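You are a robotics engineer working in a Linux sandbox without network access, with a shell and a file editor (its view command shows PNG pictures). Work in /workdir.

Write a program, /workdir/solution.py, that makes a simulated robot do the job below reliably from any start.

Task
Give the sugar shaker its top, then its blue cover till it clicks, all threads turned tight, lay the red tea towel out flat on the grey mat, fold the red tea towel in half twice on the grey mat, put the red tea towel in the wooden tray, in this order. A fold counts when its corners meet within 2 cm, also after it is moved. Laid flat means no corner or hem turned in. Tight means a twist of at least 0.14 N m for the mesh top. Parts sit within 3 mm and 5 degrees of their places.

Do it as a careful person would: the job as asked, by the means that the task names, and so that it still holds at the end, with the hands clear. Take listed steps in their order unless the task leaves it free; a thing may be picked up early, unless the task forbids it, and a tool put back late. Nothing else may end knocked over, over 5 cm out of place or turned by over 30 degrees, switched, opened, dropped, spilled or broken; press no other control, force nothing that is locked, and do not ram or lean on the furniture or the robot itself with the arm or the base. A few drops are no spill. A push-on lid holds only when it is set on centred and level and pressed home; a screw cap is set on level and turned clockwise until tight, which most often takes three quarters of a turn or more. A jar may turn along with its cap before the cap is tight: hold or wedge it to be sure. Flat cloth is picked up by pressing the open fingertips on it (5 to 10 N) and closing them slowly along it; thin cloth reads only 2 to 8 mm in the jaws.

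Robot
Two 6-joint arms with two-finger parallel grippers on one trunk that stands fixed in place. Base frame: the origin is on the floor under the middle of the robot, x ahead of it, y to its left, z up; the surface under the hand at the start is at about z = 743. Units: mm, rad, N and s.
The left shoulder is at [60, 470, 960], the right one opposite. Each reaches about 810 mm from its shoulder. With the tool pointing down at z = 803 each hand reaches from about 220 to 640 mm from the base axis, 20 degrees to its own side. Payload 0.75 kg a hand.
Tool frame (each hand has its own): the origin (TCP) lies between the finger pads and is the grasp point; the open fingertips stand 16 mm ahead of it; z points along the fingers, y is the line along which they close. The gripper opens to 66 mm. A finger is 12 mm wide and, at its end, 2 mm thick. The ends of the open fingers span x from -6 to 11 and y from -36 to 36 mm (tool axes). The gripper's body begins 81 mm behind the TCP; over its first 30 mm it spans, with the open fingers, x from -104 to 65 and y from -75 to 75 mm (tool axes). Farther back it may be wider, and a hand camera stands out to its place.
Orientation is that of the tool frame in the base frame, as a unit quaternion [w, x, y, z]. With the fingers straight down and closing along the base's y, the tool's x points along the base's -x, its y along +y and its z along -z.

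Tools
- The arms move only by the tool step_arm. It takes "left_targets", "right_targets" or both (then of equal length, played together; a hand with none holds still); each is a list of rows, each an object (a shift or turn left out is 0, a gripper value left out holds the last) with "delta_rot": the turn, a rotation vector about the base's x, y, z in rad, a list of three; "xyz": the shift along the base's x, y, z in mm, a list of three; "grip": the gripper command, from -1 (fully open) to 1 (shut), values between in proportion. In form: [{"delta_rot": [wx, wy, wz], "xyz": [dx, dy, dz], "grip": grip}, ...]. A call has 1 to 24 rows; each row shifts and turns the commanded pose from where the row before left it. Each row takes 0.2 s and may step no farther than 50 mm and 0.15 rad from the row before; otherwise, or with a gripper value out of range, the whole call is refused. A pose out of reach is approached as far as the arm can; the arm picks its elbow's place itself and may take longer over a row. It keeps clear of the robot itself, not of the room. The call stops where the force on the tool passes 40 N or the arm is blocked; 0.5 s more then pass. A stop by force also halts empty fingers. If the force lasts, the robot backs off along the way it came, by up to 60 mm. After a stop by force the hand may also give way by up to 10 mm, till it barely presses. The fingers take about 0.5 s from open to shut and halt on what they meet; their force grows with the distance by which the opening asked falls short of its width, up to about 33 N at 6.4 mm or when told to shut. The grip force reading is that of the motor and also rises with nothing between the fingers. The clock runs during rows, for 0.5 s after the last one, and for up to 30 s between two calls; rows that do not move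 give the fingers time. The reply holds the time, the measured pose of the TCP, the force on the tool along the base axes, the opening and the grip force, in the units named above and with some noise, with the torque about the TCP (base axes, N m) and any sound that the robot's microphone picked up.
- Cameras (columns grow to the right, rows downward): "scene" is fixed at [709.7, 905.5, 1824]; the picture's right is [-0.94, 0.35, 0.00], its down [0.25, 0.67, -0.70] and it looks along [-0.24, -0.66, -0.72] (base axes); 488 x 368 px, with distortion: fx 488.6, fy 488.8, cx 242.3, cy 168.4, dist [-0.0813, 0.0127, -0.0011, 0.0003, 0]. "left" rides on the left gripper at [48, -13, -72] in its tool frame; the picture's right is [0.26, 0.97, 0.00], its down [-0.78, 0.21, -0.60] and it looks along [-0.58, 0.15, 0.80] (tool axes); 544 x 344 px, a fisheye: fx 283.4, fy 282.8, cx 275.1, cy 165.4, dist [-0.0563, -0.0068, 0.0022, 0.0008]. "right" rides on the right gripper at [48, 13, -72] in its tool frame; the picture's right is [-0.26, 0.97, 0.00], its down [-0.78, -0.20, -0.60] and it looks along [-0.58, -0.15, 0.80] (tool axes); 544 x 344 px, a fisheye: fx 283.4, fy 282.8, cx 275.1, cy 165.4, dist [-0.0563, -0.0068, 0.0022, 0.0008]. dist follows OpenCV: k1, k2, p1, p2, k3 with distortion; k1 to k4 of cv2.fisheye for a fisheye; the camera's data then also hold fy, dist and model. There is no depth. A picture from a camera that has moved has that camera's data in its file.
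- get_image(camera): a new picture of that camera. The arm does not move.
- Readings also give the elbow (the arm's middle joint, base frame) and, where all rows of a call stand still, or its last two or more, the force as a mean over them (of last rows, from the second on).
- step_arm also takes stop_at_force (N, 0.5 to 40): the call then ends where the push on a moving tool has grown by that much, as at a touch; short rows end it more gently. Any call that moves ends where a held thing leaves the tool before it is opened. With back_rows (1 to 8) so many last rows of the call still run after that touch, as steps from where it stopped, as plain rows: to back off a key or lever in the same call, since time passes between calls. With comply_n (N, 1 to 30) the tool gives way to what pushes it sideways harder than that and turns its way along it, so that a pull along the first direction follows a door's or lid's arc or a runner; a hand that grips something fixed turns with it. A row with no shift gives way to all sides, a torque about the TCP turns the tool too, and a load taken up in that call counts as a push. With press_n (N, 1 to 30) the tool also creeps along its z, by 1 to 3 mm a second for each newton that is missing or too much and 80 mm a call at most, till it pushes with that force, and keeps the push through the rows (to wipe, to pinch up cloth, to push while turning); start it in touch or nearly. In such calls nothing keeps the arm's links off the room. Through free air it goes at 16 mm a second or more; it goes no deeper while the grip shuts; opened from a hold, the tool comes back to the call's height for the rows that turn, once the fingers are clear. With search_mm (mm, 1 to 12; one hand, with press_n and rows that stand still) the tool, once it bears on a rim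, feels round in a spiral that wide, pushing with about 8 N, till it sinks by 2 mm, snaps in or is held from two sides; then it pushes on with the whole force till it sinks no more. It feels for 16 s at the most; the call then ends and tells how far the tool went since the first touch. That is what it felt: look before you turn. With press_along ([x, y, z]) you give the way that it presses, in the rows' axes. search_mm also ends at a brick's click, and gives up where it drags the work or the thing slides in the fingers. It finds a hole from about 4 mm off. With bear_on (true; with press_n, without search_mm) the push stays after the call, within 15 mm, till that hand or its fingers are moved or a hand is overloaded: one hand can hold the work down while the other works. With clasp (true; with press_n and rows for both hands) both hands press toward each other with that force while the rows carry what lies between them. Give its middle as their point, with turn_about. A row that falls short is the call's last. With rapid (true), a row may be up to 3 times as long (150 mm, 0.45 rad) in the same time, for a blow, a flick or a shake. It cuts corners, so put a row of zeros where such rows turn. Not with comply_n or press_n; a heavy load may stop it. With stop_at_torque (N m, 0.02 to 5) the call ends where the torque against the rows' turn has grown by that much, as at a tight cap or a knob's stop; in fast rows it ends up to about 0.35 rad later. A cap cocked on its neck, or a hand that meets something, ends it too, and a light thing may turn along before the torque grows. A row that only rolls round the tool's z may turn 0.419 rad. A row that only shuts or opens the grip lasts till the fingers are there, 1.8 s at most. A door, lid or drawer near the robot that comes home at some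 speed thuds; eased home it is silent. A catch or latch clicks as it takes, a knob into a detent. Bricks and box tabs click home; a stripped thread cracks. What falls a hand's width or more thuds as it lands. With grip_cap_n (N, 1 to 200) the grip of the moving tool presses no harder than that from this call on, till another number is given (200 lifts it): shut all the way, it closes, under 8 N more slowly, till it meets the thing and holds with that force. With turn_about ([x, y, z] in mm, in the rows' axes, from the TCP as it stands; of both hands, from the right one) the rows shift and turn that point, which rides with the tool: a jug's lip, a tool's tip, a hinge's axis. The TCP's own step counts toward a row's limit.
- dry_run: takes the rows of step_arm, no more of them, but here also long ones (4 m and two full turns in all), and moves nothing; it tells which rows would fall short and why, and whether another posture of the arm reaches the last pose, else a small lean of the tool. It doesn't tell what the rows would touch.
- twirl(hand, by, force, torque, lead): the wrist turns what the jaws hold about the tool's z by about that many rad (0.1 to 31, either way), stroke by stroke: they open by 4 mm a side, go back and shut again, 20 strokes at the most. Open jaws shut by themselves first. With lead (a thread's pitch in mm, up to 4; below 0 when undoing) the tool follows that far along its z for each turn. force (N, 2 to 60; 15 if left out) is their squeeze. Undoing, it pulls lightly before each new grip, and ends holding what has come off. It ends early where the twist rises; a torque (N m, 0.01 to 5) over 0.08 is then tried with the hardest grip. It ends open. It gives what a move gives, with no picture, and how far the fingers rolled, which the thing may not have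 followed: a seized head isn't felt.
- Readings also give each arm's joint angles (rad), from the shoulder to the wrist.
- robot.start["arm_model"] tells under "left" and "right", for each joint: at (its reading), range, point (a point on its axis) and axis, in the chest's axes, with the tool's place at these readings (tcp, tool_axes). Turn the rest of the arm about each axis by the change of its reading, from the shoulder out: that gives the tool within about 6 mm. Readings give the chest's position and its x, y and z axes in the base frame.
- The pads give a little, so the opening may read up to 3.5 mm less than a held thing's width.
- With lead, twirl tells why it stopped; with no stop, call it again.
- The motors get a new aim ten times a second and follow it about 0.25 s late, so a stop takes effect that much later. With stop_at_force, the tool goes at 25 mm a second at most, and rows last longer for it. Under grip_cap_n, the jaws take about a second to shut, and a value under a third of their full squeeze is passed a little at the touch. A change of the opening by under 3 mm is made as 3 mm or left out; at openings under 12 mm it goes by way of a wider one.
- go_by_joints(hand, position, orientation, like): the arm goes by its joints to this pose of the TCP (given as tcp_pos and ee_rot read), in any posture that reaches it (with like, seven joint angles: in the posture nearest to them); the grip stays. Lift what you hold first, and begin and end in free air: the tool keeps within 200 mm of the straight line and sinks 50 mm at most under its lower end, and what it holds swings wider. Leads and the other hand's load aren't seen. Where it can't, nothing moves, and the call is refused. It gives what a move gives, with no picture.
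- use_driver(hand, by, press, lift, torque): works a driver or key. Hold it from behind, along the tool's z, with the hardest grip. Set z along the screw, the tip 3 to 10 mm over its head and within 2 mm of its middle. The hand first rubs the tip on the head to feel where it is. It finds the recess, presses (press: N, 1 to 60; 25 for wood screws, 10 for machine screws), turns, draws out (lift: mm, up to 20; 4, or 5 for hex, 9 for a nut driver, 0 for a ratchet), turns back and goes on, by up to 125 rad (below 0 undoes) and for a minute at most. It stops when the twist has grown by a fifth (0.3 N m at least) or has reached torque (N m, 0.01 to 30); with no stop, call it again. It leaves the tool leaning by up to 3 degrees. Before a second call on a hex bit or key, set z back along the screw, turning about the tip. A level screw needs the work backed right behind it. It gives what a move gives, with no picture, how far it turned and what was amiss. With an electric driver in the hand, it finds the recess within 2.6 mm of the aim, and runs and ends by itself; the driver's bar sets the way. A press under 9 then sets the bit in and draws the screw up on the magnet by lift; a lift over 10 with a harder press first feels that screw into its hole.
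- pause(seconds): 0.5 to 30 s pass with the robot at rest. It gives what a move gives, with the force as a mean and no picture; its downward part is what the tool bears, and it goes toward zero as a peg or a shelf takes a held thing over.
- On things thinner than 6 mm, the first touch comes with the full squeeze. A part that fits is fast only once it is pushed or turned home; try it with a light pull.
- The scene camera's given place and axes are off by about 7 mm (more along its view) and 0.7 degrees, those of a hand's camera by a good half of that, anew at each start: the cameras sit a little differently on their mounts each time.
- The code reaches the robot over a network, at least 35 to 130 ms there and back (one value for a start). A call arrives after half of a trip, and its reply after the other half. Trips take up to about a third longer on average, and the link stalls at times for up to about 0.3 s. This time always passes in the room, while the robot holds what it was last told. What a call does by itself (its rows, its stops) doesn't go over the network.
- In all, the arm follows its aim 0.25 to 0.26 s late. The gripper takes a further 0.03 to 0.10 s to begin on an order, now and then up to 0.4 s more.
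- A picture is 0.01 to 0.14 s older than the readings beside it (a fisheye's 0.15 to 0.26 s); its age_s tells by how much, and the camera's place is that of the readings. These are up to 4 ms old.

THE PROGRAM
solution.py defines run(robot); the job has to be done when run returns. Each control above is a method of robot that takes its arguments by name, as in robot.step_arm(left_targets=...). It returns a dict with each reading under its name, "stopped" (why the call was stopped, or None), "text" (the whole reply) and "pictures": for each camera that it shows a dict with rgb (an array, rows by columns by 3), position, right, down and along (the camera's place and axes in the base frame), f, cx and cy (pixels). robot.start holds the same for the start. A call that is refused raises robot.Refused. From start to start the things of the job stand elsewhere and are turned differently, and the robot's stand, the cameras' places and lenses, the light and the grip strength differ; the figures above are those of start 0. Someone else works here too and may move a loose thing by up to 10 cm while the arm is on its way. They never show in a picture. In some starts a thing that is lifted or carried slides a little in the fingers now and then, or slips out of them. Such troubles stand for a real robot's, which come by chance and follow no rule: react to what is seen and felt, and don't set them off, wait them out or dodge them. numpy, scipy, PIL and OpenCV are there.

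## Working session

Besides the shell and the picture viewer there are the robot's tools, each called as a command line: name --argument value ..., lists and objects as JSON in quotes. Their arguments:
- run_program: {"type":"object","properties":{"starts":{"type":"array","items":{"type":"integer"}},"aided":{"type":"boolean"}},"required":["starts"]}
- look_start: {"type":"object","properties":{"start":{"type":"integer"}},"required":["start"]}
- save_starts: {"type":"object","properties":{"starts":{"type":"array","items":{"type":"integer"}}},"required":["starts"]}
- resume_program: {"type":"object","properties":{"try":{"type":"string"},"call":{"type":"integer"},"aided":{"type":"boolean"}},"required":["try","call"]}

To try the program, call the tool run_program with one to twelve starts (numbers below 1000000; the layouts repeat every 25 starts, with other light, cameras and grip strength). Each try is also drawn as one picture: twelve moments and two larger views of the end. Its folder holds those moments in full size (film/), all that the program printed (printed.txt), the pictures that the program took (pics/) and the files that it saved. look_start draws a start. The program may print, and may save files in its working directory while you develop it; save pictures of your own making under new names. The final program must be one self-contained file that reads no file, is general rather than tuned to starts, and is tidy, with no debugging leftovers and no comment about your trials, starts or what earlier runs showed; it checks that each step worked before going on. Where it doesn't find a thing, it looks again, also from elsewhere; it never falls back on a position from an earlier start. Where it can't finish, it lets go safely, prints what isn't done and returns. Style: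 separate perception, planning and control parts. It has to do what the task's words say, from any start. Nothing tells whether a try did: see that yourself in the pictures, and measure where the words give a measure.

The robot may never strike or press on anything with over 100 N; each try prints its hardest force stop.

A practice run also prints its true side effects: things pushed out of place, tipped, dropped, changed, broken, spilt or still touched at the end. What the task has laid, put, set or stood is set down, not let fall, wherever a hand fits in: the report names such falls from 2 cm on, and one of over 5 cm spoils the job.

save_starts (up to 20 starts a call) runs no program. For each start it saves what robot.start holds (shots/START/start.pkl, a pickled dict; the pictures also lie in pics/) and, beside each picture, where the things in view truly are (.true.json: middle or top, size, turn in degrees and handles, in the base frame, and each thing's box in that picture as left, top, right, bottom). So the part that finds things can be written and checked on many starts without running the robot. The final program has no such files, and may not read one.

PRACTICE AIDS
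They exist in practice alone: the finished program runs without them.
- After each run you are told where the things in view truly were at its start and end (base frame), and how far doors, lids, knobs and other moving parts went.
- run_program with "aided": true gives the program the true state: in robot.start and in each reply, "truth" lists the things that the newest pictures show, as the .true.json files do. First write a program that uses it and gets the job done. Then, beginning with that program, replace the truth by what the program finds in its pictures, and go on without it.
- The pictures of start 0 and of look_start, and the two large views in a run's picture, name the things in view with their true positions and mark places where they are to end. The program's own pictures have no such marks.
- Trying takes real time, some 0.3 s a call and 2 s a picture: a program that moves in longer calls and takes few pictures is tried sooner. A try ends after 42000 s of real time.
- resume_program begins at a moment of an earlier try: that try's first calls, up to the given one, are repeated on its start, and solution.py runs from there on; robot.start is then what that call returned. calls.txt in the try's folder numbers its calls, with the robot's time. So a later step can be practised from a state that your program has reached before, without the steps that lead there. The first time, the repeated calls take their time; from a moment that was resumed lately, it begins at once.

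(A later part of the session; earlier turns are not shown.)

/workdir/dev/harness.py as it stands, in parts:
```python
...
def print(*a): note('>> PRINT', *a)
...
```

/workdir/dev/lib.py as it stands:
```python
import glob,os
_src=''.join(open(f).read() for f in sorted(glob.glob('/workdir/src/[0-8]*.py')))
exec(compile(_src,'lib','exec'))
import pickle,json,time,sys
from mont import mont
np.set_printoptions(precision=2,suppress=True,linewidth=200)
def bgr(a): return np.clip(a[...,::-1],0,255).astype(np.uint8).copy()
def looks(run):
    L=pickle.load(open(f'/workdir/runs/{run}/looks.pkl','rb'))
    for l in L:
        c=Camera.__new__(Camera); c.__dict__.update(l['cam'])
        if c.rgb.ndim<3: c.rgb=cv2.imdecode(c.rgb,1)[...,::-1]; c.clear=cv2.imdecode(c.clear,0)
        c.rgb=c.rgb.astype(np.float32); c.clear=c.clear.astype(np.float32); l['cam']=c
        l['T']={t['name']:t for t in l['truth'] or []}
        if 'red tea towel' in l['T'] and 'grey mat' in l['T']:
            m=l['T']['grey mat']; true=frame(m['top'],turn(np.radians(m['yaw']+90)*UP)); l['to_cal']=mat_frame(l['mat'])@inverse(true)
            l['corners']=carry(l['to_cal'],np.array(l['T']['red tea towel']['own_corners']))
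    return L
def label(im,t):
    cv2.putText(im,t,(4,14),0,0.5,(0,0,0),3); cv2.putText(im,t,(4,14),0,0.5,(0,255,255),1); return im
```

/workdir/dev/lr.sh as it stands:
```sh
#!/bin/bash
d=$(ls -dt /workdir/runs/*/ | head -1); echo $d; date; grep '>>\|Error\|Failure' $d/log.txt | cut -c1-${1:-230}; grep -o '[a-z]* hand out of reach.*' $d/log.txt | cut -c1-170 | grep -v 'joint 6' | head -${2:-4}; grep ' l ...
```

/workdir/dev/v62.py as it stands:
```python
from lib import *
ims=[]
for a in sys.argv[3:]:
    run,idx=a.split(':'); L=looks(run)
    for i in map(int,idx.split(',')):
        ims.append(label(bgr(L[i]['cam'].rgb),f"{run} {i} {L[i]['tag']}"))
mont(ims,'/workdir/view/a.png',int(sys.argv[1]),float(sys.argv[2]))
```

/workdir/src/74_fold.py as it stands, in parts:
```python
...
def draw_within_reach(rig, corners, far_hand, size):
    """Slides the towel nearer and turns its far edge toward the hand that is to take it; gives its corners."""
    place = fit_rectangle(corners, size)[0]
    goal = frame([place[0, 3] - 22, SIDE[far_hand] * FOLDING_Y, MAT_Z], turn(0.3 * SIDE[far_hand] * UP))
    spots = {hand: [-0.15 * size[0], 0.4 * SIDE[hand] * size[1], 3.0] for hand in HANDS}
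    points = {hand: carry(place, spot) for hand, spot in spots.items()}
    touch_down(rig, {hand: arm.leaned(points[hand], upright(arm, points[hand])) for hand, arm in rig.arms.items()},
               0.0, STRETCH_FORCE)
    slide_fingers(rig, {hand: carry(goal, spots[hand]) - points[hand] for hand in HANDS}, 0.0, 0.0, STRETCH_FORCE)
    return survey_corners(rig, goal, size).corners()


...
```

```bash
cd /workdir && dev/lr.sh
```

```text
/workdir/runs/107_start254/
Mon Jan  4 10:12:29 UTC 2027
[8 242s] >> SURVEY miss 5 dent 3 [4, 1, 1, 4] [[282.0, 280.0], [410.0, 408.0]] TRUE [[278, -242, 748], [560, -258, 744], [571, 153, 744], [286, 168, 744]] [282, 412, 285, 411] top 751.0 open 0.98 spread 507.4
[9 242s] >> REL before [278, -242, 748] [[8, 411, -4], [293, 396, -4], [282, -16, -4]] s 507.4 [(65.9, 0), (65.9, 0)]
[14 250s] >> LP left w45.7 tilt -0.002 drift [-1. -1.  2.] right w46.1 tilt 0.003 drift [1. 1. 3.]
[15 252s] >> LP left w22.3 tilt -0.014 drift [-0.  4.  2.] right w22.0 tilt -0.027 drift [-2.  0.  3.]
[16 255s] >> LP left w2.2 tilt -0.018 drift [0. 3. 2.] right w7.6 tilt -0.030 drift [-2. -2.  3.]
[18 264s] >> EVEN True right [551. -52. 745.] lean 0.45 left [297. -38. 745.] lean 0.10
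[21 265s] >> REL pinched [269, -222, 747] [[27, 380, -3], [311, 347, -3], [286, -25, -3]] s 480.7 [(2.2, 31), (2.3, 23)]
[29 288s] >> REL FOLD1 [296, 80, 749] [[3, 4, -5], [19, -282, -5], [9, -286, -3]] s 290.1 [(15.8, 0), (16.4, 0)]
[35 293s] >> SURVEY  [4, 1, 5, 1] [[205.0, 207.0], [272.0, 285.0]] TRUE [[296, 79, 749], [305, -206, 746], [315, -202, 744], [299, 83, 744]] [286, 11, 286, 7] top 760.0 open 0.5 spread 290.1
[35 293s] >> < stacked_tips GAP 8 true 290.1
[35 293s] >> < stacked_tips GAP 5 true 290.1
[35 293s] >> < inspect_half 
[36 293s] >> REL before [296, 80, 749] [[3, 4, -5], [19, -282, -5], [9, -286, -3]] s 290.1 [(66.1, 0), (66.1, 0)]
[41 301s] >> LP left w56.0 tilt -0.007 drift [ 2. -2.  4.] right w56.0 tilt 0.007 drift [1. 1. 1.]
[42 304s] >> LP left w27.2 tilt -0.026 drift [1. 2. 4.] right w27.4 tilt -0.021 drift [-1.  2.  1.]
[43 306s] >> LP left w4.7 tilt -0.012 drift [1. 2. 4.] right w4.7 tilt -0.040 drift [-2. -4.  1.]
[45 311s] >> EVEN True right [494. -54. 745.] lean 0.10 left [315. -62. 745.] lean 0.40
[48 312s] >> REL pinched [302, 59, 747] [[4, 7, -3], [-2, -239, -3], [-9, -241, -1]] s 248.3 [(3.8, 31), (3.2, 31)]
[58 338s] >> REL FOLD2 [439, 80, 752] [[7, -4, -5], [2, -4, -6], [-5, 4, -8]] s 14.7 [(15.8, 0), (16.2, 0)]
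[64 345s] >> SURVEY  [4, 1, -3, 5] [[144.0, 141.0], [211.0, 188.0]] TRUE [[439, 79, 752], [434, 83, 744], [441, 75, 746], [446, 75, 747]] [10, 11, 5, 9] top 760.0 open 0.27 spread 14.7
[66 349s] >> < stacked_tips GAP 15 true 14.7
[66 349s] >> < lump_height 2.6
[68 354s] >> < inspect_packet 
[74 361s] >> < find_tray [ 409. -474.] -2 true [ 410.  -474.4] -2
[83 373s] >> < shovel_corner w8.3 TRUE [[440, 79, 752], [434, 84, 744], [441, 76, 746], [446, 76, 747]] [11, 11, 5, 8] top 764.0 open 0.26 spread 14.7
[92 389s] >> REL TRAY [319, -438, 754] [[1, 9, -3], [-1, 4, -7], [-9, -3, -6]] s 15.9 [(66.1, 0), (36.5, 0)]
[92 389s] >> < put_in_tray None
[96 394s] >> < find_tray [ 409. -474.] -2 true [ 410.  -474.4] -2
[100 398s] >> SURVEY  [1, 0, 9, 1] [[210.0, 237.0], [141.0, 145.0]] TRUE [[319, -438, 754], [310, -441, 748], [318, -434, 747], [320, -429, 751]] [11, 11, 7, 10] top 775.0 open 0.27 spread 15.9
[102 401s] >> < stacked_tips GAP 18 true 15.9
[102 401s] >> < inspect_packet FAILED the folded towel's corners do not meet
[102 401s] >> < check_tray FAILED the folded towel's corners do not meet
    raise Failure("the folded towel's corners do not meet")
<run_path>.Failure: the folded towel's corners do not meet
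0 scene start;1 left survey;2 right survey;3 left survey;4 right survey;5 scene before;6 left pinched;7 right pinched;8 scene FOLD1;9 left survey;10 right survey;11 left survey;12 right survey;13 scene before;14 left pinched;15 right pinched;16 scene FOLD2;17 right survey;18 right survey;19 left inspect_packet;20 scene find_tray;21 right find_tray;22 right find_tray;23 right shovel;24 right TRAY;25 right find_tray;26 right find_tray;27 right survey;28 right survey;29 right inspect_packet;
```

```bash
cd /workdir && grep -n -B2 -A2 "STOP" runs/107_start254/log.txt | grep -v ' look ' | cut -c1-520 | head -20; cd dev; python3 v62.py 3 1.0 107_start254:6,7,8,11,12,19,17,27,29
```

```text
103-[78 368s]    . step_arm  [2] 1.7s r p[318.1, -109.0, 765.3] F[-4.0, -5.0, 5.1] M[-0.14, 0.17, -0.01] w43.7 g0.3 
104-[79 369s]    . step_arm {'press_n': 6.0, 'press_along': [0.0, 0.0, -1.0]} [3] 2.4s r p[318.4, -108.7, 765.3] F[-6.9, -10.3, 15.2] M[-0.47, 0.46, 0.04] w44.6 g2.4 
105:[80 371s]    . step_arm {'press_n': 6.0, 'press_along': [0.0, 0.0, -1.0]} [12] 8.9s r p[327.5, -95.5, 763.2] F[-2.1, -1.4, 3.6] M[0.14, -0.13, -0.02] w8.3 g5.0 stops so far: 1, the hardest at 40 N stopped in row 9 (right hand): the force on the tool passed its limit at 40 N (the readings are from after the stop); the commanded pose is now the measured one STOP:stopped in row 9 (right hand): the force on the tool passed its limit at 40 N (the readings are from after the stop); the commanded pose is now the measu
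106-[81 372s]    . step_arm  [2] 5.4s r p[327.5, -95.5, 763.2] F[-3.2, -3.3, 3.2] M[0.12, -0.12, 0.01] w8.3 g4.2 stops so far: 1, the hardest at 40 N 
107-[82 373s]    . pause {'seconds': 0.5} [] 4.0s l p[340.3, 602.9, 1019.6] F[-2.3, -1.1, -1.8] M[0.12, -0.12, -0.01] w66.1 g0.1 r p[327.5, -95.5, 763.2] F[-2.4, -2.3, 3.6] M[0.21, -0.15, 0.0] w8.3 g4.4 stops so far: 1, the hardest at 40 N 
109-[83 373s] >> < shovel_corner w8.3 TRUE [[440, 79, 752], [434, 84, 744], [441, 76, 746], [446, 76, 747]] [11, 11, 5, 8] top 764.0 open 0.26 spread 14.7
110:[84 375s]    . step_arm  [2] 4.9s r p[328.9, -112.2, 805.6] F[-0.2, -0.3, -0.8] M[0.11, -0.13, 0.0] w7.0 g0.6 stops so far: 1, the hardest at 40 N stopped in row 2 (right hand): the held thing left the tool; the commanded pose is now the measured one STOP:stopped in row 2 (right hand): the held thing left the tool; the commanded pose is now the measured one
111-[85 376s]    . step_arm  [1] 2.6s r p[327.5, -114.1, 804.1] F[4.5, 6.0, -3.9] M[-0.13, 0.1, -0.03] w7.0 g0.6 stops so far: 1, the hardest at 40 N 
112-[86 380s]    . step_arm  [19] 15.2s r p[348.4, -508.9, 831.3] F[-6.0, 2.7, 0.7] M[-0.1, -0.12, -0.09] w6.8 g0.3 stops so far: 1, the hardest at 40 N 
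```

View /workdir/view/a.png

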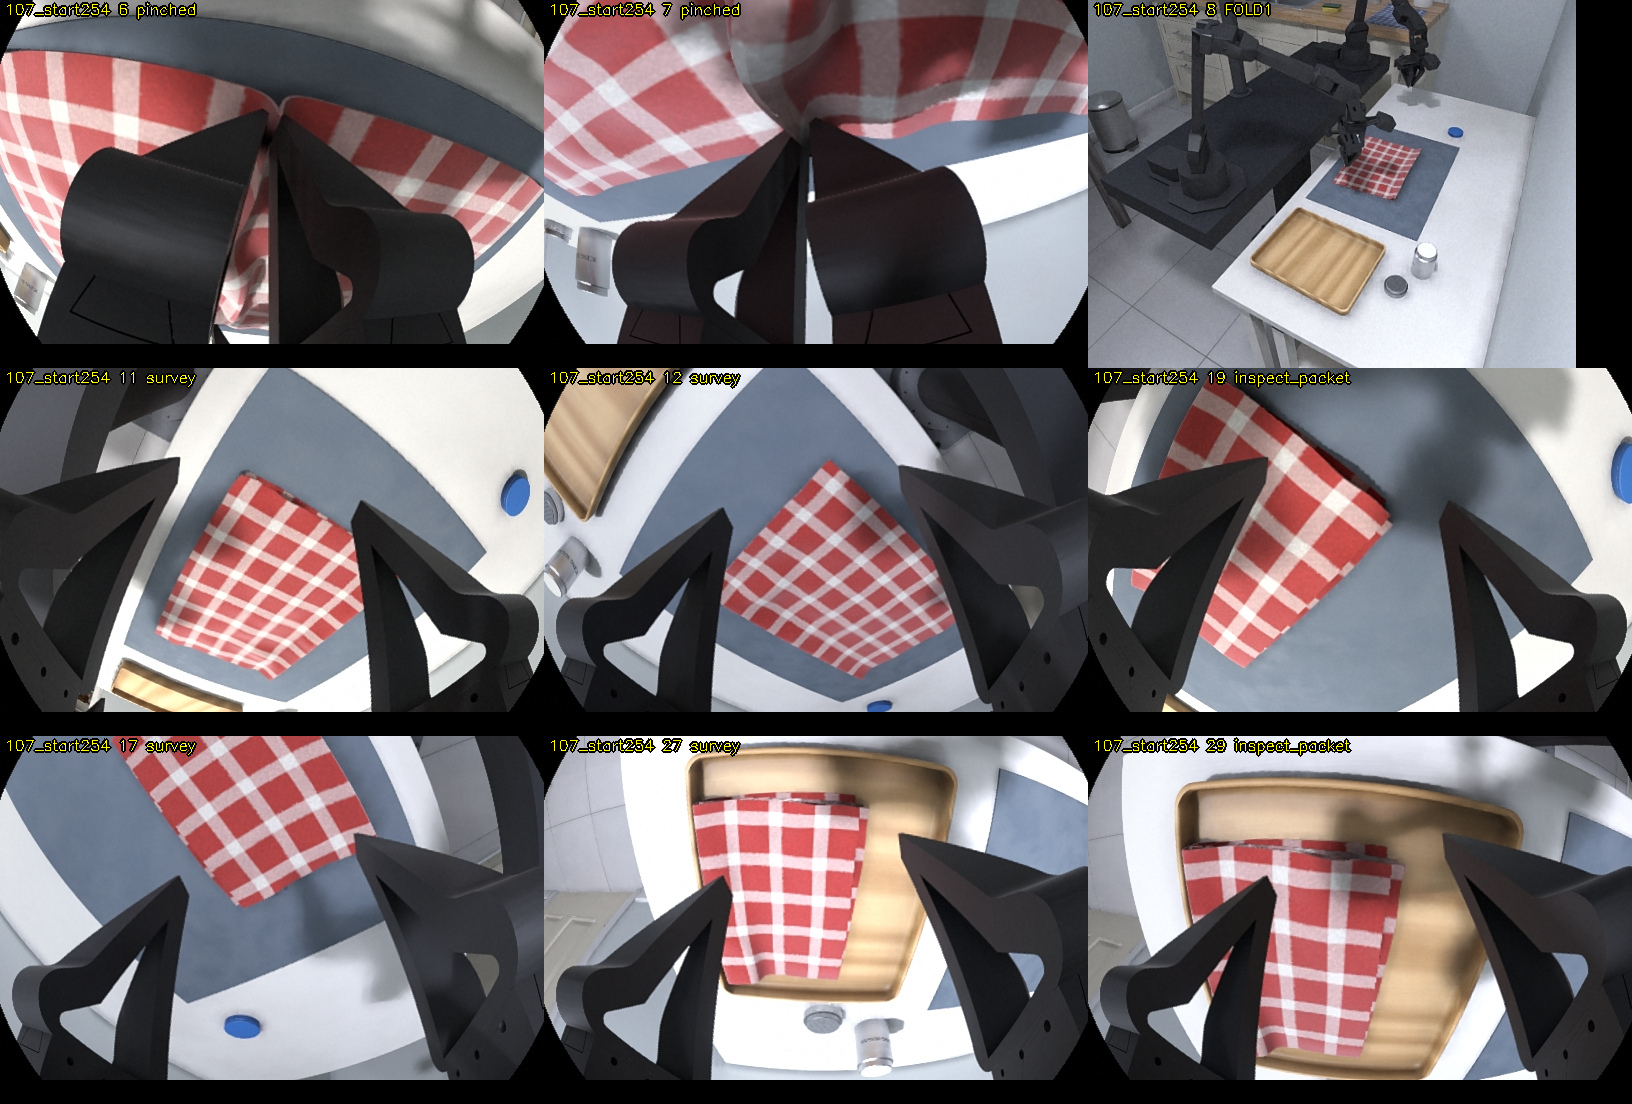

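```bash
cd /workdir && sed -i 's/goal = frame(\[place\[0, 3\] - 22, /goal = frame([towel_place(rig)[0, 3] - 28, /' src/74_fold.py && dev/build.sh hooks hooks2 x10
```

```text
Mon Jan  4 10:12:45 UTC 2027
```

run_program --starts '[264,265,266,267,268,269,270,271,272,273,274,313]' --aided true

```text
start 264: the program ran to its end; ended at 762 s after 450 calls; force stops 0; side effects: none; picture: runs/108_start264/film.png
truly, at the start (base frame, mm): shaker can middle [638.0, -397.0, 781.0], turned -61.0 degrees; mesh top middle [623.0, -489.0, 750.0], turned -87.0 degrees; blue cover middle [679.0, 137.0, 746.0], turned -98.0 degrees; red tea towel middle [428.0, 341.0, 762.0], its own corners [[390.0, 315.0, 742.0], [424.0, 227.0, 741.0], [496.0, 242.0, 770.0], [512.0, 443.0, 741.0]], 26% lying open; grey mat top [443.0, -60.0, 743.0], turned -90.0 degrees; linen tray top [405.0, -459.0, 745.0], turned -96.0 degrees; wooden tray middle [405.0, -459.0, 752.0], turned -96.0 degrees; tea towel middle [68.0, 948.0, 913.0], its own corners [[-46.0, 781.0, 911.0], [-41.0, 783.0, 913.0], [-42.0, 790.0, 914.0], [-42.0, 794.0, 916.0]], 26% lying open
truly, at the end (base frame, mm): shaker can middle [638.0, -397.0, 781.0], turned -61.0 degrees; mesh top middle [623.0, -489.0, 750.0], turned -87.0 degrees; blue cover middle [679.0, 137.0, 746.0], turned -98.0 degrees; red tea towel middle [440.0, -64.0, 745.0], its own corners [[600.0, -250.0, 746.0], [327.0, -281.0, 752.0], [278.0, 126.0, 744.0], [563.0, 148.0, 744.0]], 98% lying open; grey mat top [443.0, -60.0, 743.0], turned -90.0 degrees; linen tray top [405.0, -459.0, 745.0], turned -96.0 degrees; wooden tray middle [405.0, -459.0, 752.0], turned -96.0 degrees
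EXC KeyboardInterrupt('time')

start 265: the program ran to its end; ended at 760 s after 476 calls; force stops 0; side effects: red towel is still touched; picture: runs/108_start265/film.png
truly, at the start (base frame, mm): shaker can middle [699.0, -345.0, 781.0], turned -62.0 degrees; mesh top middle [674.0, -456.0, 750.0], turned -102.0 degrees; blue cover middle [594.0, 268.0, 746.0], turned -63.0 degrees; red tea towel middle [428.0, 341.0, 762.0], its own corners [[390.0, 315.0, 742.0], [424.0, 227.0, 741.0], [496.0, 242.0, 770.0], [512.0, 443.0, 741.0]], 26% lying open; grey mat top [443.0, -60.0, 743.0], turned -90.0 degrees; linen tray top [419.0, -444.0, 745.0], turned -93.0 degrees; wooden tray middle [419.0, -444.0, 752.0], turned -93.0 degrees; tea towel middle [68.0, 948.0, 913.0], its own corners [[-46.0, 781.0, 911.0], [-41.0, 783.0, 913.0], [-42.0, 790.0, 914.0], [-42.0, 794.0, 916.0]], 26% lying open
truly, at the end (base frame, mm): shaker can middle [699.0, -345.0, 781.0], turned -62.0 degrees; mesh top middle [674.0, -456.0, 750.0], turned -102.0 degrees; blue cover middle [594.0, 268.0, 746.0], turned -63.0 degrees; red tea towel middle [388.0, -13.0, 1056.0], its own corners [[298.0, -67.0, 912.0], [439.0, -24.0, 821.0], [335.0, -57.0, 1076.0], [405.0, -25.0, 1300.0]], 12% lying open; grey mat top [443.0, -60.0, 743.0], turned -90.0 degrees; linen tray top [419.0, -444.0, 745.0], turned -93.0 degrees; wooden tray middle [419.0, -444.0, 752.0], turned -93.0 degrees
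EXC KeyboardInterrupt('time')

start 266: the program ran to its end; ended at 765 s after 469 calls; force stops 0; side effects: red towel is still touched; picture: runs/108_start266/film.png
truly, at the start (base frame, mm): shaker can middle [717.0, -352.0, 781.0], turned -85.0 degrees; mesh top middle [639.0, -351.0, 750.0], turned -95.0 degrees; blue cover middle [575.0, 277.0, 746.0], turned -89.0 degrees; red tea towel middle [428.0, 341.0, 762.0], its own corners [[390.0, 316.0, 742.0], [424.0, 228.0, 741.0], [496.0, 242.0, 770.0], [512.0, 443.0, 741.0]], 26% lying open; grey mat top [443.0, -60.0, 743.0], turned -90.0 degrees; linen tray top [414.0, -444.0, 745.0], turned -85.0 degrees; wooden tray middle [414.0, -444.0, 752.0], turned -85.0 degrees
truly, at the end (base frame, mm): shaker can middle [717.0, -352.0, 781.0], turned -85.0 degrees; mesh top middle [639.0, -351.0, 750.0], turned -95.0 degrees; blue cover middle [575.0, 277.0, 746.0], turned -89.0 degrees; red tea towel middle [391.0, -53.0, 1131.0], its own corners [[373.0, -26.0, 938.0], [415.0, -48.0, 995.0], [380.0, -87.0, 1135.0], [439.0, -37.0, 1065.0]], 12% lying open; grey mat top [443.0, -60.0, 743.0], turned -90.0 degrees; linen tray top [421.0, -446.0, 745.0], turned -85.0 degrees
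EXC KeyboardInterrupt('time')

start 267: the program ran to its end; ended at 761 s after 455 calls; force stops 0; side effects: red towel is still touched; picture: runs/108_start267/film.png
truly, at the start (base frame, mm): shaker can middle [686.0, -259.0, 781.0], turned -70.0 degrees; mesh top middle [601.0, -469.0, 750.0], turned -103.0 degrees; blue cover middle [678.0, 161.0, 746.0], turned -104.0 degrees; red tea towel middle [428.0, 341.0, 762.0], its own corners [[390.0, 315.0, 742.0], [424.0, 227.0, 741.0], [496.0, 242.0, 770.0], [512.0, 443.0, 741.0]], 26% lying open; grey mat top [443.0, -60.0, 743.0], turned -90.0 degrees; linen tray top [408.0, -430.0, 745.0], turned -90.0 degrees; tea towel middle [68.0, 948.0, 913.0], its own corners [[-46.0, 781.0, 911.0], [-41.0, 783.0, 913.0], [-42.0, 790.0, 914.0], [-42.0, 794.0, 916.0]], 26% lying open; wooden tray middle [408.0, -430.0, 752.0], turned -90.0 degrees
truly, at the end (base frame, mm): shaker can middle [686.0, -259.0, 781.0], turned -70.0 degrees; mesh top middle [601.0, -469.0, 750.0], turned -103.0 degrees; blue cover middle [678.0, 161.0, 746.0], turned -104.0 degrees; red tea towel middle [403.0, -70.0, 752.0], its own corners [[451.0, 69.0, 746.0], [451.0, 69.0, 744.0], [400.0, -20.0, 744.0], [540.0, -142.0, 744.0]], 37% lying open; grey mat top [443.0, -60.0, 743.0], turned -90.0 degrees; linen tray top [408.0, -430.0, 745.0], turned -90.0 degrees; wooden tray middle [408.0, -430.0, 752.0], turned -90.0 degrees
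EXC KeyboardInterrupt('time')

start 268: the program ran to its end; ended at 763 s after 489 calls; force stops 0; side effects: red towel is still touched; picture: runs/108_start268/film.png
truly, at the start (base frame, mm): shaker can middle [714.0, -275.0, 781.0], turned -123.0 degrees; mesh top middle [622.0, -385.0, 750.0], turned -88.0 degrees; blue cover middle [656.0, 218.0, 746.0], turned -59.0 degrees; red tea towel middle [428.0, 341.0, 762.0], its own corners [[390.0, 315.0, 742.0], [424.0, 227.0, 741.0], [496.0, 242.0, 770.0], [512.0, 443.0, 741.0]], 26% lying open; grey mat top [443.0, -60.0, 743.0], turned -90.0 degrees; linen tray top [409.0, -445.0, 745.0], turned -93.0 degrees; tea towel middle [68.0, 948.0, 913.0], its own corners [[-46.0, 781.0, 911.0], [-41.0, 783.0, 913.0], [-42.0, 790.0, 914.0], [-42.0, 794.0, 916.0]], 26% lying open
truly, at the end (base frame, mm): shaker can middle [714.0, -275.0, 781.0], turned -123.0 degrees; mesh top middle [622.0, -385.0, 750.0], turned -88.0 degrees; blue cover middle [656.0, 218.0, 746.0], turned -59.0 degrees; red tea towel middle [379.0, 16.0, 1066.0], its own corners [[345.0, 41.0, 1081.0], [382.0, 44.0, 1308.0], [305.0, -28.0, 920.0], [424.0, 38.0, 832.0]], 15% lying open; grey mat top [443.0, -60.0, 743.0], turned -90.0 degrees; linen tray top [409.0, -445.0, 745.0], turned -93.0 degrees; wooden tray middle [409.0, -445.0, 752.0], turned -93.0 degrees
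EXC KeyboardInterrupt('time')

start 269: the program ran to its end; ended at 761 s after 462 calls; force stops 0; side effects: none; picture: runs/108_start269/film.png
truly, at the start (base frame, mm): shaker can middle [636.0, -298.0, 781.0], turned -121.0 degrees; mesh top middle [736.0, -350.0, 750.0], turned -62.0 degrees; blue cover middle [707.0, 240.0, 746.0], turned -79.0 degrees; red tea towel middle [428.0, 441.0, 762.0], its own corners [[390.0, 415.0, 742.0], [424.0, 327.0, 741.0], [496.0, 342.0, 770.0], [512.0, 543.0, 741.0]], 26% lying open; grey mat top [443.0, 40.0, 743.0], turned -90.0 degrees; linen tray top [423.0, -376.0, 745.0], turned -89.0 degrees; wooden tray middle [423.0, -376.0, 752.0], turned -89.0 degrees
truly, at the end (base frame, mm): shaker can middle [636.0, -298.0, 781.0], turned -121.0 degrees; mesh top middle [736.0, -350.0, 750.0], turned -62.0 degrees; blue cover middle [707.0, 240.0, 746.0], turned -79.0 degrees; red tea towel middle [398.0, -418.0, 754.0], its own corners [[293.0, -366.0, 746.0], [291.0, -372.0, 746.0], [289.0, -395.0, 764.0], [290.0, -365.0, 751.0]], 25% lying open; grey mat top [443.0, 40.0, 743.0], turned -90.0 degrees; linen tray top [423.0, -376.0, 745.0], turned -89.0 degrees; wooden tray middle [423.0, -376.0, 752.0], turned -89.0 degrees
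EXC KeyboardInterrupt('time')

start 270: the program ran to its end; ended at 762 s after 465 calls; force stops 0; side effects: red towel is still touched; picture: runs/108_start270/film.png
truly, at the start (base frame, mm): shaker can middle [713.0, -286.0, 781.0], turned -63.0 degrees; mesh top middle [676.0, -444.0, 750.0], turned -63.0 degrees; blue cover middle [566.0, 234.0, 746.0], turned -100.0 degrees; red tea towel middle [428.0, 341.0, 762.0], its own corners [[390.0, 316.0, 742.0], [424.0, 228.0, 741.0], [496.0, 242.0, 770.0], [512.0, 443.0, 741.0]], 26% lying open; grey mat top [443.0, -60.0, 743.0], turned -90.0 degrees; linen tray top [418.0, -440.0, 745.0], turned -91.0 degrees; wooden tray middle [418.0, -440.0, 752.0], turned -91.0 degrees
truly, at the end (base frame, mm): shaker can middle [713.0, -286.0, 781.0], turned -63.0 degrees; mesh top middle [676.0, -444.0, 750.0], turned -63.0 degrees; blue cover middle [566.0, 234.0, 746.0], turned -100.0 degrees; red tea towel middle [388.0, 20.0, 1086.0], its own corners [[341.0, 32.0, 921.0], [453.0, 58.0, 1078.0], [349.0, 19.0, 1064.0], [408.0, -38.0, 938.0]], 13% lying open; grey mat top [443.0, -60.0, 743.0], turned -90.0 degrees; linen tray top [418.0, -440.0, 745.0], turned -91.0 degrees
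EXC KeyboardInterrupt('time')

start 271: the program ran to its end; ended at 760 s after 448 calls; force stops 0; side effects: red towel is still touched; picture: runs/108_start271/film.png
truly, at the start (base frame, mm): shaker can middle [643.0, -390.0, 781.0], turned -58.0 degrees; mesh top middle [677.0, -487.0, 750.0], turned -103.0 degrees; blue cover middle [694.0, 235.0, 746.0], turned -61.0 degrees; red tea towel middle [428.0, 341.0, 762.0], its own corners [[390.0, 315.0, 742.0], [424.0, 227.0, 741.0], [496.0, 242.0, 770.0], [512.0, 443.0, 741.0]], 26% lying open; grey mat top [443.0, -60.0, 743.0], turned -90.0 degrees; linen tray top [408.0, -450.0, 745.0], turned -99.0 degrees; tea towel middle [68.0, 948.0, 913.0], its own corners [[-46.0, 781.0, 911.0], [-41.0, 783.0, 913.0], [-42.0, 790.0, 914.0], [-42.0, 794.0, 916.0]], 26% lying open; wooden tray middle [408.0, -450.0, 752.0], turned -99.0 degrees
truly, at the end (base frame, mm): shaker can middle [643.0, -390.0, 781.0], turned -58.0 degrees; mesh top middle [677.0, -487.0, 750.0], turned -103.0 degrees; blue cover middle [694.0, 235.0, 746.0], turned -61.0 degrees; red tea towel middle [403.0, -48.0, 746.0], its own corners [[315.0, 91.0, 744.0], [302.0, -181.0, 744.0], [291.0, -172.0, 746.0], [313.0, 90.0, 745.0]], 49% lying open; grey mat top [443.0, -60.0, 743.0], turned -90.0 degrees; linen tray top [408.0, -450.0, 745.0], turned -99.0 degrees; wooden tray middle [408.0, -450.0, 752.0], turned -99.0 degrees
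EXC KeyboardInterrupt('time')

start 272: the program ran to its end; ended at 761 s after 467 calls; force stops 0; side effects: red towel is still touched; picture: runs/108_start272/film.png
truly, at the start (base frame, mm): shaker can middle [729.0, -315.0, 781.0], turned -100.0 degrees; mesh top middle [608.0, -394.0, 750.0], turned -77.0 degrees; blue cover middle [681.0, 227.0, 746.0], turned -100.0 degrees; red tea towel middle [428.0, 341.0, 762.0], its own corners [[390.0, 315.0, 742.0], [424.0, 227.0, 741.0], [496.0, 242.0, 770.0], [512.0, 443.0, 741.0]], 26% lying open; grey mat top [443.0, -60.0, 743.0], turned -90.0 degrees; linen tray top [409.0, -454.0, 745.0], turned -86.0 degrees; wooden tray middle [409.0, -454.0, 752.0], turned -86.0 degrees; tea towel middle [68.0, 948.0, 913.0], its own corners [[-46.0, 781.0, 911.0], [-41.0, 783.0, 913.0], [-42.0, 790.0, 914.0], [-42.0, 794.0, 916.0]], 26% lying open
truly, at the end (base frame, mm): shaker can middle [729.0, -315.0, 781.0], turned -100.0 degrees; mesh top middle [608.0, -394.0, 750.0], turned -77.0 degrees; blue cover middle [681.0, 227.0, 746.0], turned -100.0 degrees; red tea towel middle [374.0, -14.0, 748.0], its own corners [[442.0, 82.0, 744.0], [432.0, 85.0, 745.0], [407.0, 95.0, 744.0], [444.0, 82.0, 746.0]], 25% lying open; grey mat top [443.0, -60.0, 743.0], turned -90.0 degrees; linen tray top [409.0, -454.0, 745.0], turned -86.0 degrees; wooden tray middle [409.0, -454.0, 752.0], turned -86.0 degrees
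EXC KeyboardInterrupt('time')

start 273: the program ran to its end; ended at 763 s after 484 calls; force stops 0; side effects: red towel is still touched; picture: runs/108_start273/film.png
truly, at the start (base frame, mm): shaker can middle [667.0, -305.0, 781.0], turned -79.0 degrees; mesh top middle [659.0, -408.0, 750.0], turned -77.0 degrees; blue cover middle [691.0, 242.0, 746.0], turned -72.0 degrees; red tea towel middle [428.0, 441.0, 762.0], its own corners [[390.0, 415.0, 742.0], [424.0, 327.0, 741.0], [496.0, 342.0, 770.0], [512.0, 543.0, 741.0]], 26% lying open; grey mat top [443.0, 40.0, 743.0], turned -90.0 degrees; linen tray top [419.0, -369.0, 745.0], turned -87.0 degrees; wooden tray middle [419.0, -369.0, 752.0], turned -87.0 degrees
truly, at the end (base frame, mm): shaker can middle [667.0, -305.0, 781.0], turned -79.0 degrees; mesh top middle [659.0, -408.0, 750.0], turned -77.0 degrees; blue cover middle [691.0, 242.0, 746.0], turned -72.0 degrees; red tea towel middle [313.0, 36.0, 752.0], its own corners [[282.0, -185.0, 810.0], [472.0, -39.0, 744.0], [278.0, 281.0, 772.0], [392.0, 33.0, 745.0]], 48% lying open; grey mat top [443.0, 40.0, 743.0], turned -90.0 degrees; linen tray top [419.0, -369.0, 745.0], turned -87.0 degrees; wooden tray middle [419.0, -369.0, 752.0], turned -87.0 degrees
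EXC KeyboardInterrupt('time')

start 274: the program ran to its end; ended at 761 s after 459 calls; force stops 0; side effects: red towel is still touched; picture: runs/108_start274/film.png
truly, at the start (base frame, mm): shaker can middle [734.0, -231.0, 781.0], turned -65.0 degrees; mesh top middle [631.0, -424.0, 750.0], turned -67.0 degrees; blue cover middle [731.0, 278.0, 746.0], turned -120.0 degrees; red tea towel middle [428.0, 441.0, 762.0], its own corners [[390.0, 415.0, 742.0], [424.0, 327.0, 741.0], [496.0, 342.0, 770.0], [512.0, 543.0, 741.0]], 26% lying open; grey mat top [443.0, 40.0, 743.0], turned -90.0 degrees; linen tray top [415.0, -365.0, 745.0], turned -85.0 degrees; tea towel middle [68.0, 1048.0, 913.0], its own corners [[-46.0, 881.0, 911.0], [-41.0, 883.0, 913.0], [-42.0, 890.0, 914.0], [-42.0, 894.0, 916.0]], 26% lying open; wooden tray middle [415.0, -365.0, 752.0], turned -85.0 degrees
truly, at the end (base frame, mm): shaker can middle [734.0, -231.0, 781.0], turned -65.0 degrees; mesh top middle [631.0, -424.0, 750.0], turned -67.0 degrees; blue cover middle [731.0, 278.0, 746.0], turned -120.0 degrees; red tea towel middle [422.0, 49.0, 745.0], its own corners [[557.0, 254.0, 747.0], [291.0, 256.0, 744.0], [284.0, -158.0, 744.0], [563.0, -153.0, 748.0]], 96% lying open; grey mat top [443.0, 40.0, 743.0], turned -90.0 degrees; linen tray top [415.0, -365.0, 745.0], turned -85.0 degrees; wooden tray middle [415.0, -365.0, 752.0], turned -85.0 degrees
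EXC KeyboardInterrupt('time')

start 313: the program ran to its end; ended at 760 s after 475 calls; force stops 0; side effects: red towel is still touched; picture: runs/108_start313/film.png
truly, at the start (base frame, mm): shaker can middle [654.0, -432.0, 781.0], turned -89.0 degrees; mesh top middle [772.0, -417.0, 750.0], turned -102.0 degrees; blue cover middle [660.0, 257.0, 746.0], turned -61.0 degrees; red tea towel middle [478.0, 291.0, 762.0], its own corners [[440.0, 265.0, 742.0], [474.0, 177.0, 741.0], [546.0, 192.0, 770.0], [562.0, 393.0, 741.0]], 26% lying open; grey mat top [493.0, -110.0, 743.0], turned -90.0 degrees; linen tray top [463.0, -532.0, 745.0], turned -91.0 degrees; wooden tray middle [463.0, -532.0, 752.0], turned -91.0 degrees
truly, at the end (base frame, mm): shaker can middle [654.0, -432.0, 781.0], turned -89.0 degrees; mesh top middle [772.0, -417.0, 750.0], turned -102.0 degrees; blue cover middle [660.0, 257.0, 746.0], turned -61.0 degrees; red tea towel middle [596.0, 0.0, 942.0], its own corners [[600.0, -241.0, 1021.0], [562.0, -84.0, 795.0], [598.0, 243.0, 1022.0], [585.0, 77.0, 800.0]], 22% lying open; grey mat top [493.0, -110.0, 743.0], turned -90.0 degrees; linen tray top [463.0, -532.0, 745.0], turned -91.0 degrees; wooden tray middle [463.0, -532.0, 752.0], turned -91.0 degrees
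EXC KeyboardInterrupt('time')
```

```bash
cd /workdir && cat > dev/bstat.py <<'EOF'
import sys,glob,re
for d in sorted(glob.glob(f'/workdir/runs/{sys.argv[1]}_*')):
    out=''
    for l in open(d+'/log.txt'):
        if '>>' not in l: continue
        call=l[1:].split()[0]; t=l.split('>> ')[1].strip()
        if t.startswith('< smooth_towel FLAT'): out+=f'\n{d[-4:]}:{call} {l.split()[1][:-1]} '
        elif t.startswith('VARY'): out+=f'V{t[5:]} '
        elif t.startswith('REL pinched'): out+='w'+'/'.join(re.findall(r'\(([\d.]+),',t))+' '
        elif t.startswith('REL FOLD1'):
            c=eval(re.search(r'\[\[.*\]\]',t)[0]); out+=f'F1 L{c[0][:2]} R{[c[1][0]-c[2][0],c[1][1]-c[2][1]]} '.replace(', ',',')
        elif t.startswith(('REL FOLD2','REL TRAY')):
            c=eval(re.search(r'\[\[.*\]\]',t)[0]); out+=f"| {t[4]} {str([x[:2] for x in c]).replace(' ','')[1:-1]} S{float(t.split(' s ')[1].split()[0]):.0f} "
        elif 'GAP' in t: out+='g'+t.split()[3]+' '
        elif 'lump' in t: out+='l'+t.split()[2]+' '
        elif 'draw_within_reach' in t: out+='DRAW '
        elif 'FAILED' in t and t.split()[1] in ('fold_in_half','inspect_half','inspect_packet','put_in_tray','smooth_towel'): out+='X('+t.split()[1][-6:]+':'+t.split()[-1]+') '
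        elif 'DONE' in t: out+='DONE '
    print(out.strip('\n') or d[-4:]+' none')
EOF
python3 dev/bstat.py 108
```

```text
t264:136 223s V0.025 w2.4/2.4 F1 L[10,-5] R[19,-10] g8 g25 w2.4/4.2 | F [14,-62],[-58,-97],[-35,17] S117 g36 X(packet:meet) X(_towel:open) 
t265:130 198s V0.0 w2.5/2.5 F1 L[2,-2] R[10,-2] g5 g5 w2.2/4.0 | F [65,-112],[-44,-107],[-34,16] S162 g38 X(packet:meet) X(_towel:flat) X(_towel:open) 
t266:147 224s V0.025 w2.1/2.4 F1 L[8,-5] R[7,-6] g4 g13 w2.4/3.9 | F [42,-89],[-44,-135],[-6,4] S144 X(packet:square) 
t266:360 585s V0.0 w2.4/2.4 F1 L[4,-2] R[17,-5] g2 g18 w7.5/4.5 | F [0,-2],[-4,-9],[-28,4] S29 g4 l0.8 | T [-1,4],[3,5],[2,-21] S26 g28 X(packet:meet) 
t267:209 341s V0.0 w2.6/2.6 F1 L[6,0] R[14,-2] g4 g2 w4.8/1.9 | F [2,-2],[-2,-5],[-11,-1] S13 g5 l0.1 | T [-2,3],[-18,0],[-23,-7] S25 X(packet:square) 
t267:413 683s V0.025 w2.6/2.2 F1 L[3,0] R[4,-1] g4 g3 w2.2/2.2 
t268:122 179s V0.025 w2.0/2.5 F1 L[5,10] R[9,1] g14 g32 w2.2/3.1 | F [69,-94],[-39,-119],[-10,19] S141 g37 X(packet:meet) 
t268:351 544s V0.0 w2.5/2.5 F1 L[3,-1] R[6,-2] g5 g11 w3.6/3.6 | F [-1,0],[1,-5],[-11,4] S15 g4 l1.3 | T [-1,1],[1,3],[-11,-8] S16 g16 X(packet:meet) 
t269:168 262s V0.0 w2.6/2.6 F1 L[6,7] R[1,5] g11 g3 w2.2/1.9 | F [59,-72],[-65,-160],[-4,4] S175 X(packet:square) 
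t269:379 613s V0.025 w1.9/2.6 F1 L[4,-4] R[6,-3] g7 g11 w3.5/4.5 | F [-4,-4],[-9,-4],[-33,9] S34 g7 l1.6 
t270:126 196s V0.025 w1.9/2.7 F1 L[0,3] R[13,-4] g4 g8 w2.3/2.7 | F [83,-155],[-47,-151],[-21,23] S206 g37 X(packet:meet) X(_towel:open) X(_towel:open) 
t271:227 372s V0.0 w2.3/2.3 F1 L[19,6] R[12,6] g4 g4 w2.2/2.3 | F [83,-120],[-65,-200],[-6,5] S214 X(packet:square) 
t271:415 702s V0.025 w2.3/2.3 F1 L[2,2] R[12,-1] g8 g4 
t272:129 194s V0.025 w2.0/2.3 F1 L[2,-8] R[3,-8] g6 g11 w2.6/7.9 | F [61,-81],[-33,-81],[-33,16] S135 g39 X(packet:meet) 
t272:397 629s V0.0 w2.3/2.3 F1 L[5,-6] R[8,-5] g4 g14 w3.6/4.0 | F [-3,-1],[-12,1],[-38,12] S40 g5 l0.6 
t273:118 182s V0.0 w2.5/2.2 F1 L[5,-5] R[7,-4] g3 g11 w2.5/2.2 | F [110,-175],[-51,-187],[-1,-16] S206 g5 l0.8 | T [6,-193],[-26,-28],[-39,22] S220 X(packet:square) 
t273:326 509s V0.025 w2.0/2.5 F1 L[7,0] R[5,1] g2 g3 w3.2/2.8 | F [5,-8],[2,-4],[-8,0] S15 g4 l1.9 | T [12,10],[5,8],[-3,0] S18 g20 X(packet:meet) 
t274:170 266s V0.025 w45.5/46.5 
t274:300 473s V0.0 w2.3/2.3 F1 L[10,6] R[6,5] g15 g5 w3.5/3.5 | F [24,-25],[20,-22],[11,-17] S35 g35 X(packet:meet) 
X(_towel:open) 
t313:319 500s V0.0 DRAW w2.3/2.7 F1 L[2,-7] R[10,-10] g4 g16 w2.3/2.7 | F [75,-121],[-50,-107],[-33,20] S177 X(packet:square) 
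```

```bash
cd /workdir && cat > dev/lpstat.py <<'EOF'
import sys,glob,re,numpy as np
def C(t):
    a=re.search(r'(\[[^\[\]]*\]) (\[\[.*\]\])',t); c=np.array(eval(a[1])); return np.vstack([c,c+eval(a[2])])
for d in sorted(sum([glob.glob(f'/workdir/runs/{r}_*') for r in sys.argv[1:]],[])):
    for l in open(d+'/log.txt'):
        if '>>' not in l: continue
        call=l[1:].split()[0]; t=l.split('>> ')[1].strip()
        if t.startswith('VARY'): v=t[5:]
        if t.startswith('REL before'): b=C(t); lp=[]; c0=call; v=globals().get('v','')
        if t.startswith('LP'): m=re.search(r'left w([\d.]+) tilt (\S+) drift \[(.*?)\]',t); lp.append(f"{float(m[2])*1000:.0f}/{'/'.join(str(int(float(x))) for x in m[3].split()[1:])}")
        if t.startswith('EVEN'): lean=t.split()[-1]
        if t.startswith('REL pinched') and np.linalg.norm(b[0]-b[1])<50:
            print(d[-3:],c0,v,lean,*lp,'dy',(C(t)-b)[:,1],'Fmis',(b[1]-b[0]+b[2]-b[3])[0]/2,re.findall(r'\(([\d.]+),',t))
EOF
python3 dev/lpstat.py 107 108; for s in 264 265 266 268 271 273; do grep " left pinched" runs/108_start$s/log.txt | awk '{printf "%s ", $4}'; echo $s; done
```

```text
254 36  0.40 -7/-2/4 -26/2/4 -12/2/4 dy [-21 -18  22  24] Fmis 6.5 ['3.8', '3.2']
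264 163 0.025 0.40 -3/0/3 -11/4/3 -13/2/3 dy [-15   1  14  22] Fmis 14.5 ['2.4', '4.2']
265 159 0.0 0.40 -9/-2/5 9/3/5 13/4/5 dy [-14  -6  25  25] Fmis 6.0 ['2.2', '4.0']
266 175 0.025 0.40 -1/1/4 -13/2/4 -16/2/4 dy [-18  -3   8  21] Fmis 7.5 ['2.4', '3.9']
266 388 0.0 0.45 -4/-1/4 9/2/4 -19/-4/5 dy [-22 -17  21  20] Fmis 10.5 ['7.5', '4.5']
267 236 0.0 0.40 -2/-1/2 -0/0/2 -6/-2/2 dy [-20 -19  19  19] Fmis 10.0 ['4.8', '1.9']
267 440 0.025 0.45 -4/1/2 -11/5/2 -12/3/2 dy [-16   0  20  21] Fmis 3.5 ['2.2', '2.2']
268 148 0.025 0.40 -1/0/3 -7/6/3 -11/2/3 dy [-12   1  17  24] Fmis 7.0 ['2.2', '3.1']
268 379 0.0 0.40 -4/-1/3 13/4/4 -15/-1/3 dy [-20 -20  19  19] Fmis 4.5 ['3.6', '3.6']
269 196 0.0 0.40 -3/-1/5 3/1/4 -13/-3/5 dy [-20 -15  23  25] Fmis 3.5 ['2.2', '1.9']
269 408 0.025 0.45 -4/-1/5 -9/3/5 -19/2/5 dy [-15 -14  27  31] Fmis 5.0 ['3.5', '4.5']
270 153 0.025 0.40 -8/-2/5 -14/4/4 -18/2/4 dy [-13  -4  23  22] Fmis 6.5 ['2.3', '2.7']
271 256 0.0 0.45 -5/-2/6 4/3/5 -22/-3/5 dy [-20 -17  20  19] Fmis 15.5 ['2.2', '2.3']
272 159 0.025 0.50 -6/-3/5 -8/5/5 -20/4/5 dy [-18  -1  17  22] Fmis 2.5 ['2.6', '7.9']
272 425 0.0 0.40 1/1/4 2/1/4 -8/-2/5 dy [-21 -17  21  22] Fmis 6.5 ['3.6', '4.0']
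273 145 0.0 0.40 -6/-1/5 3/0/5 17/5/5 dy [-40 -14  25  33] Fmis 6.0 ['2.5', '2.2']
273 355 0.025 0.40 -5/0/5 -8/5/5 -8/3/5 dy [-16 -16  25  28] Fmis 6.0 ['3.2', '2.8']
274 327 0.0 0.45 -6/-1/5 12/2/5 14/3/5 dy [-40 -16  26  26] Fmis 8.0 ['3.5', '3.5']
313 361 0.0 0.65 -7/-2/5 4/2/5 3/0/5 dy [-21   6  19  17] Fmis 6.0 ['2.3', '2.7']
33 41 264
32 40 265
33 41 82 90 266
28 36 88 96 268
56 64 100 271
25 33 78 86 273
```

```bash
cd /workdir/dev; python3 v62.py 3 1.0 108_start264:41 108_start265:40 108_start266:41,90 108_start268:36,96 108_start271:64 108_start273:33,86
```

```text
(no output)
```

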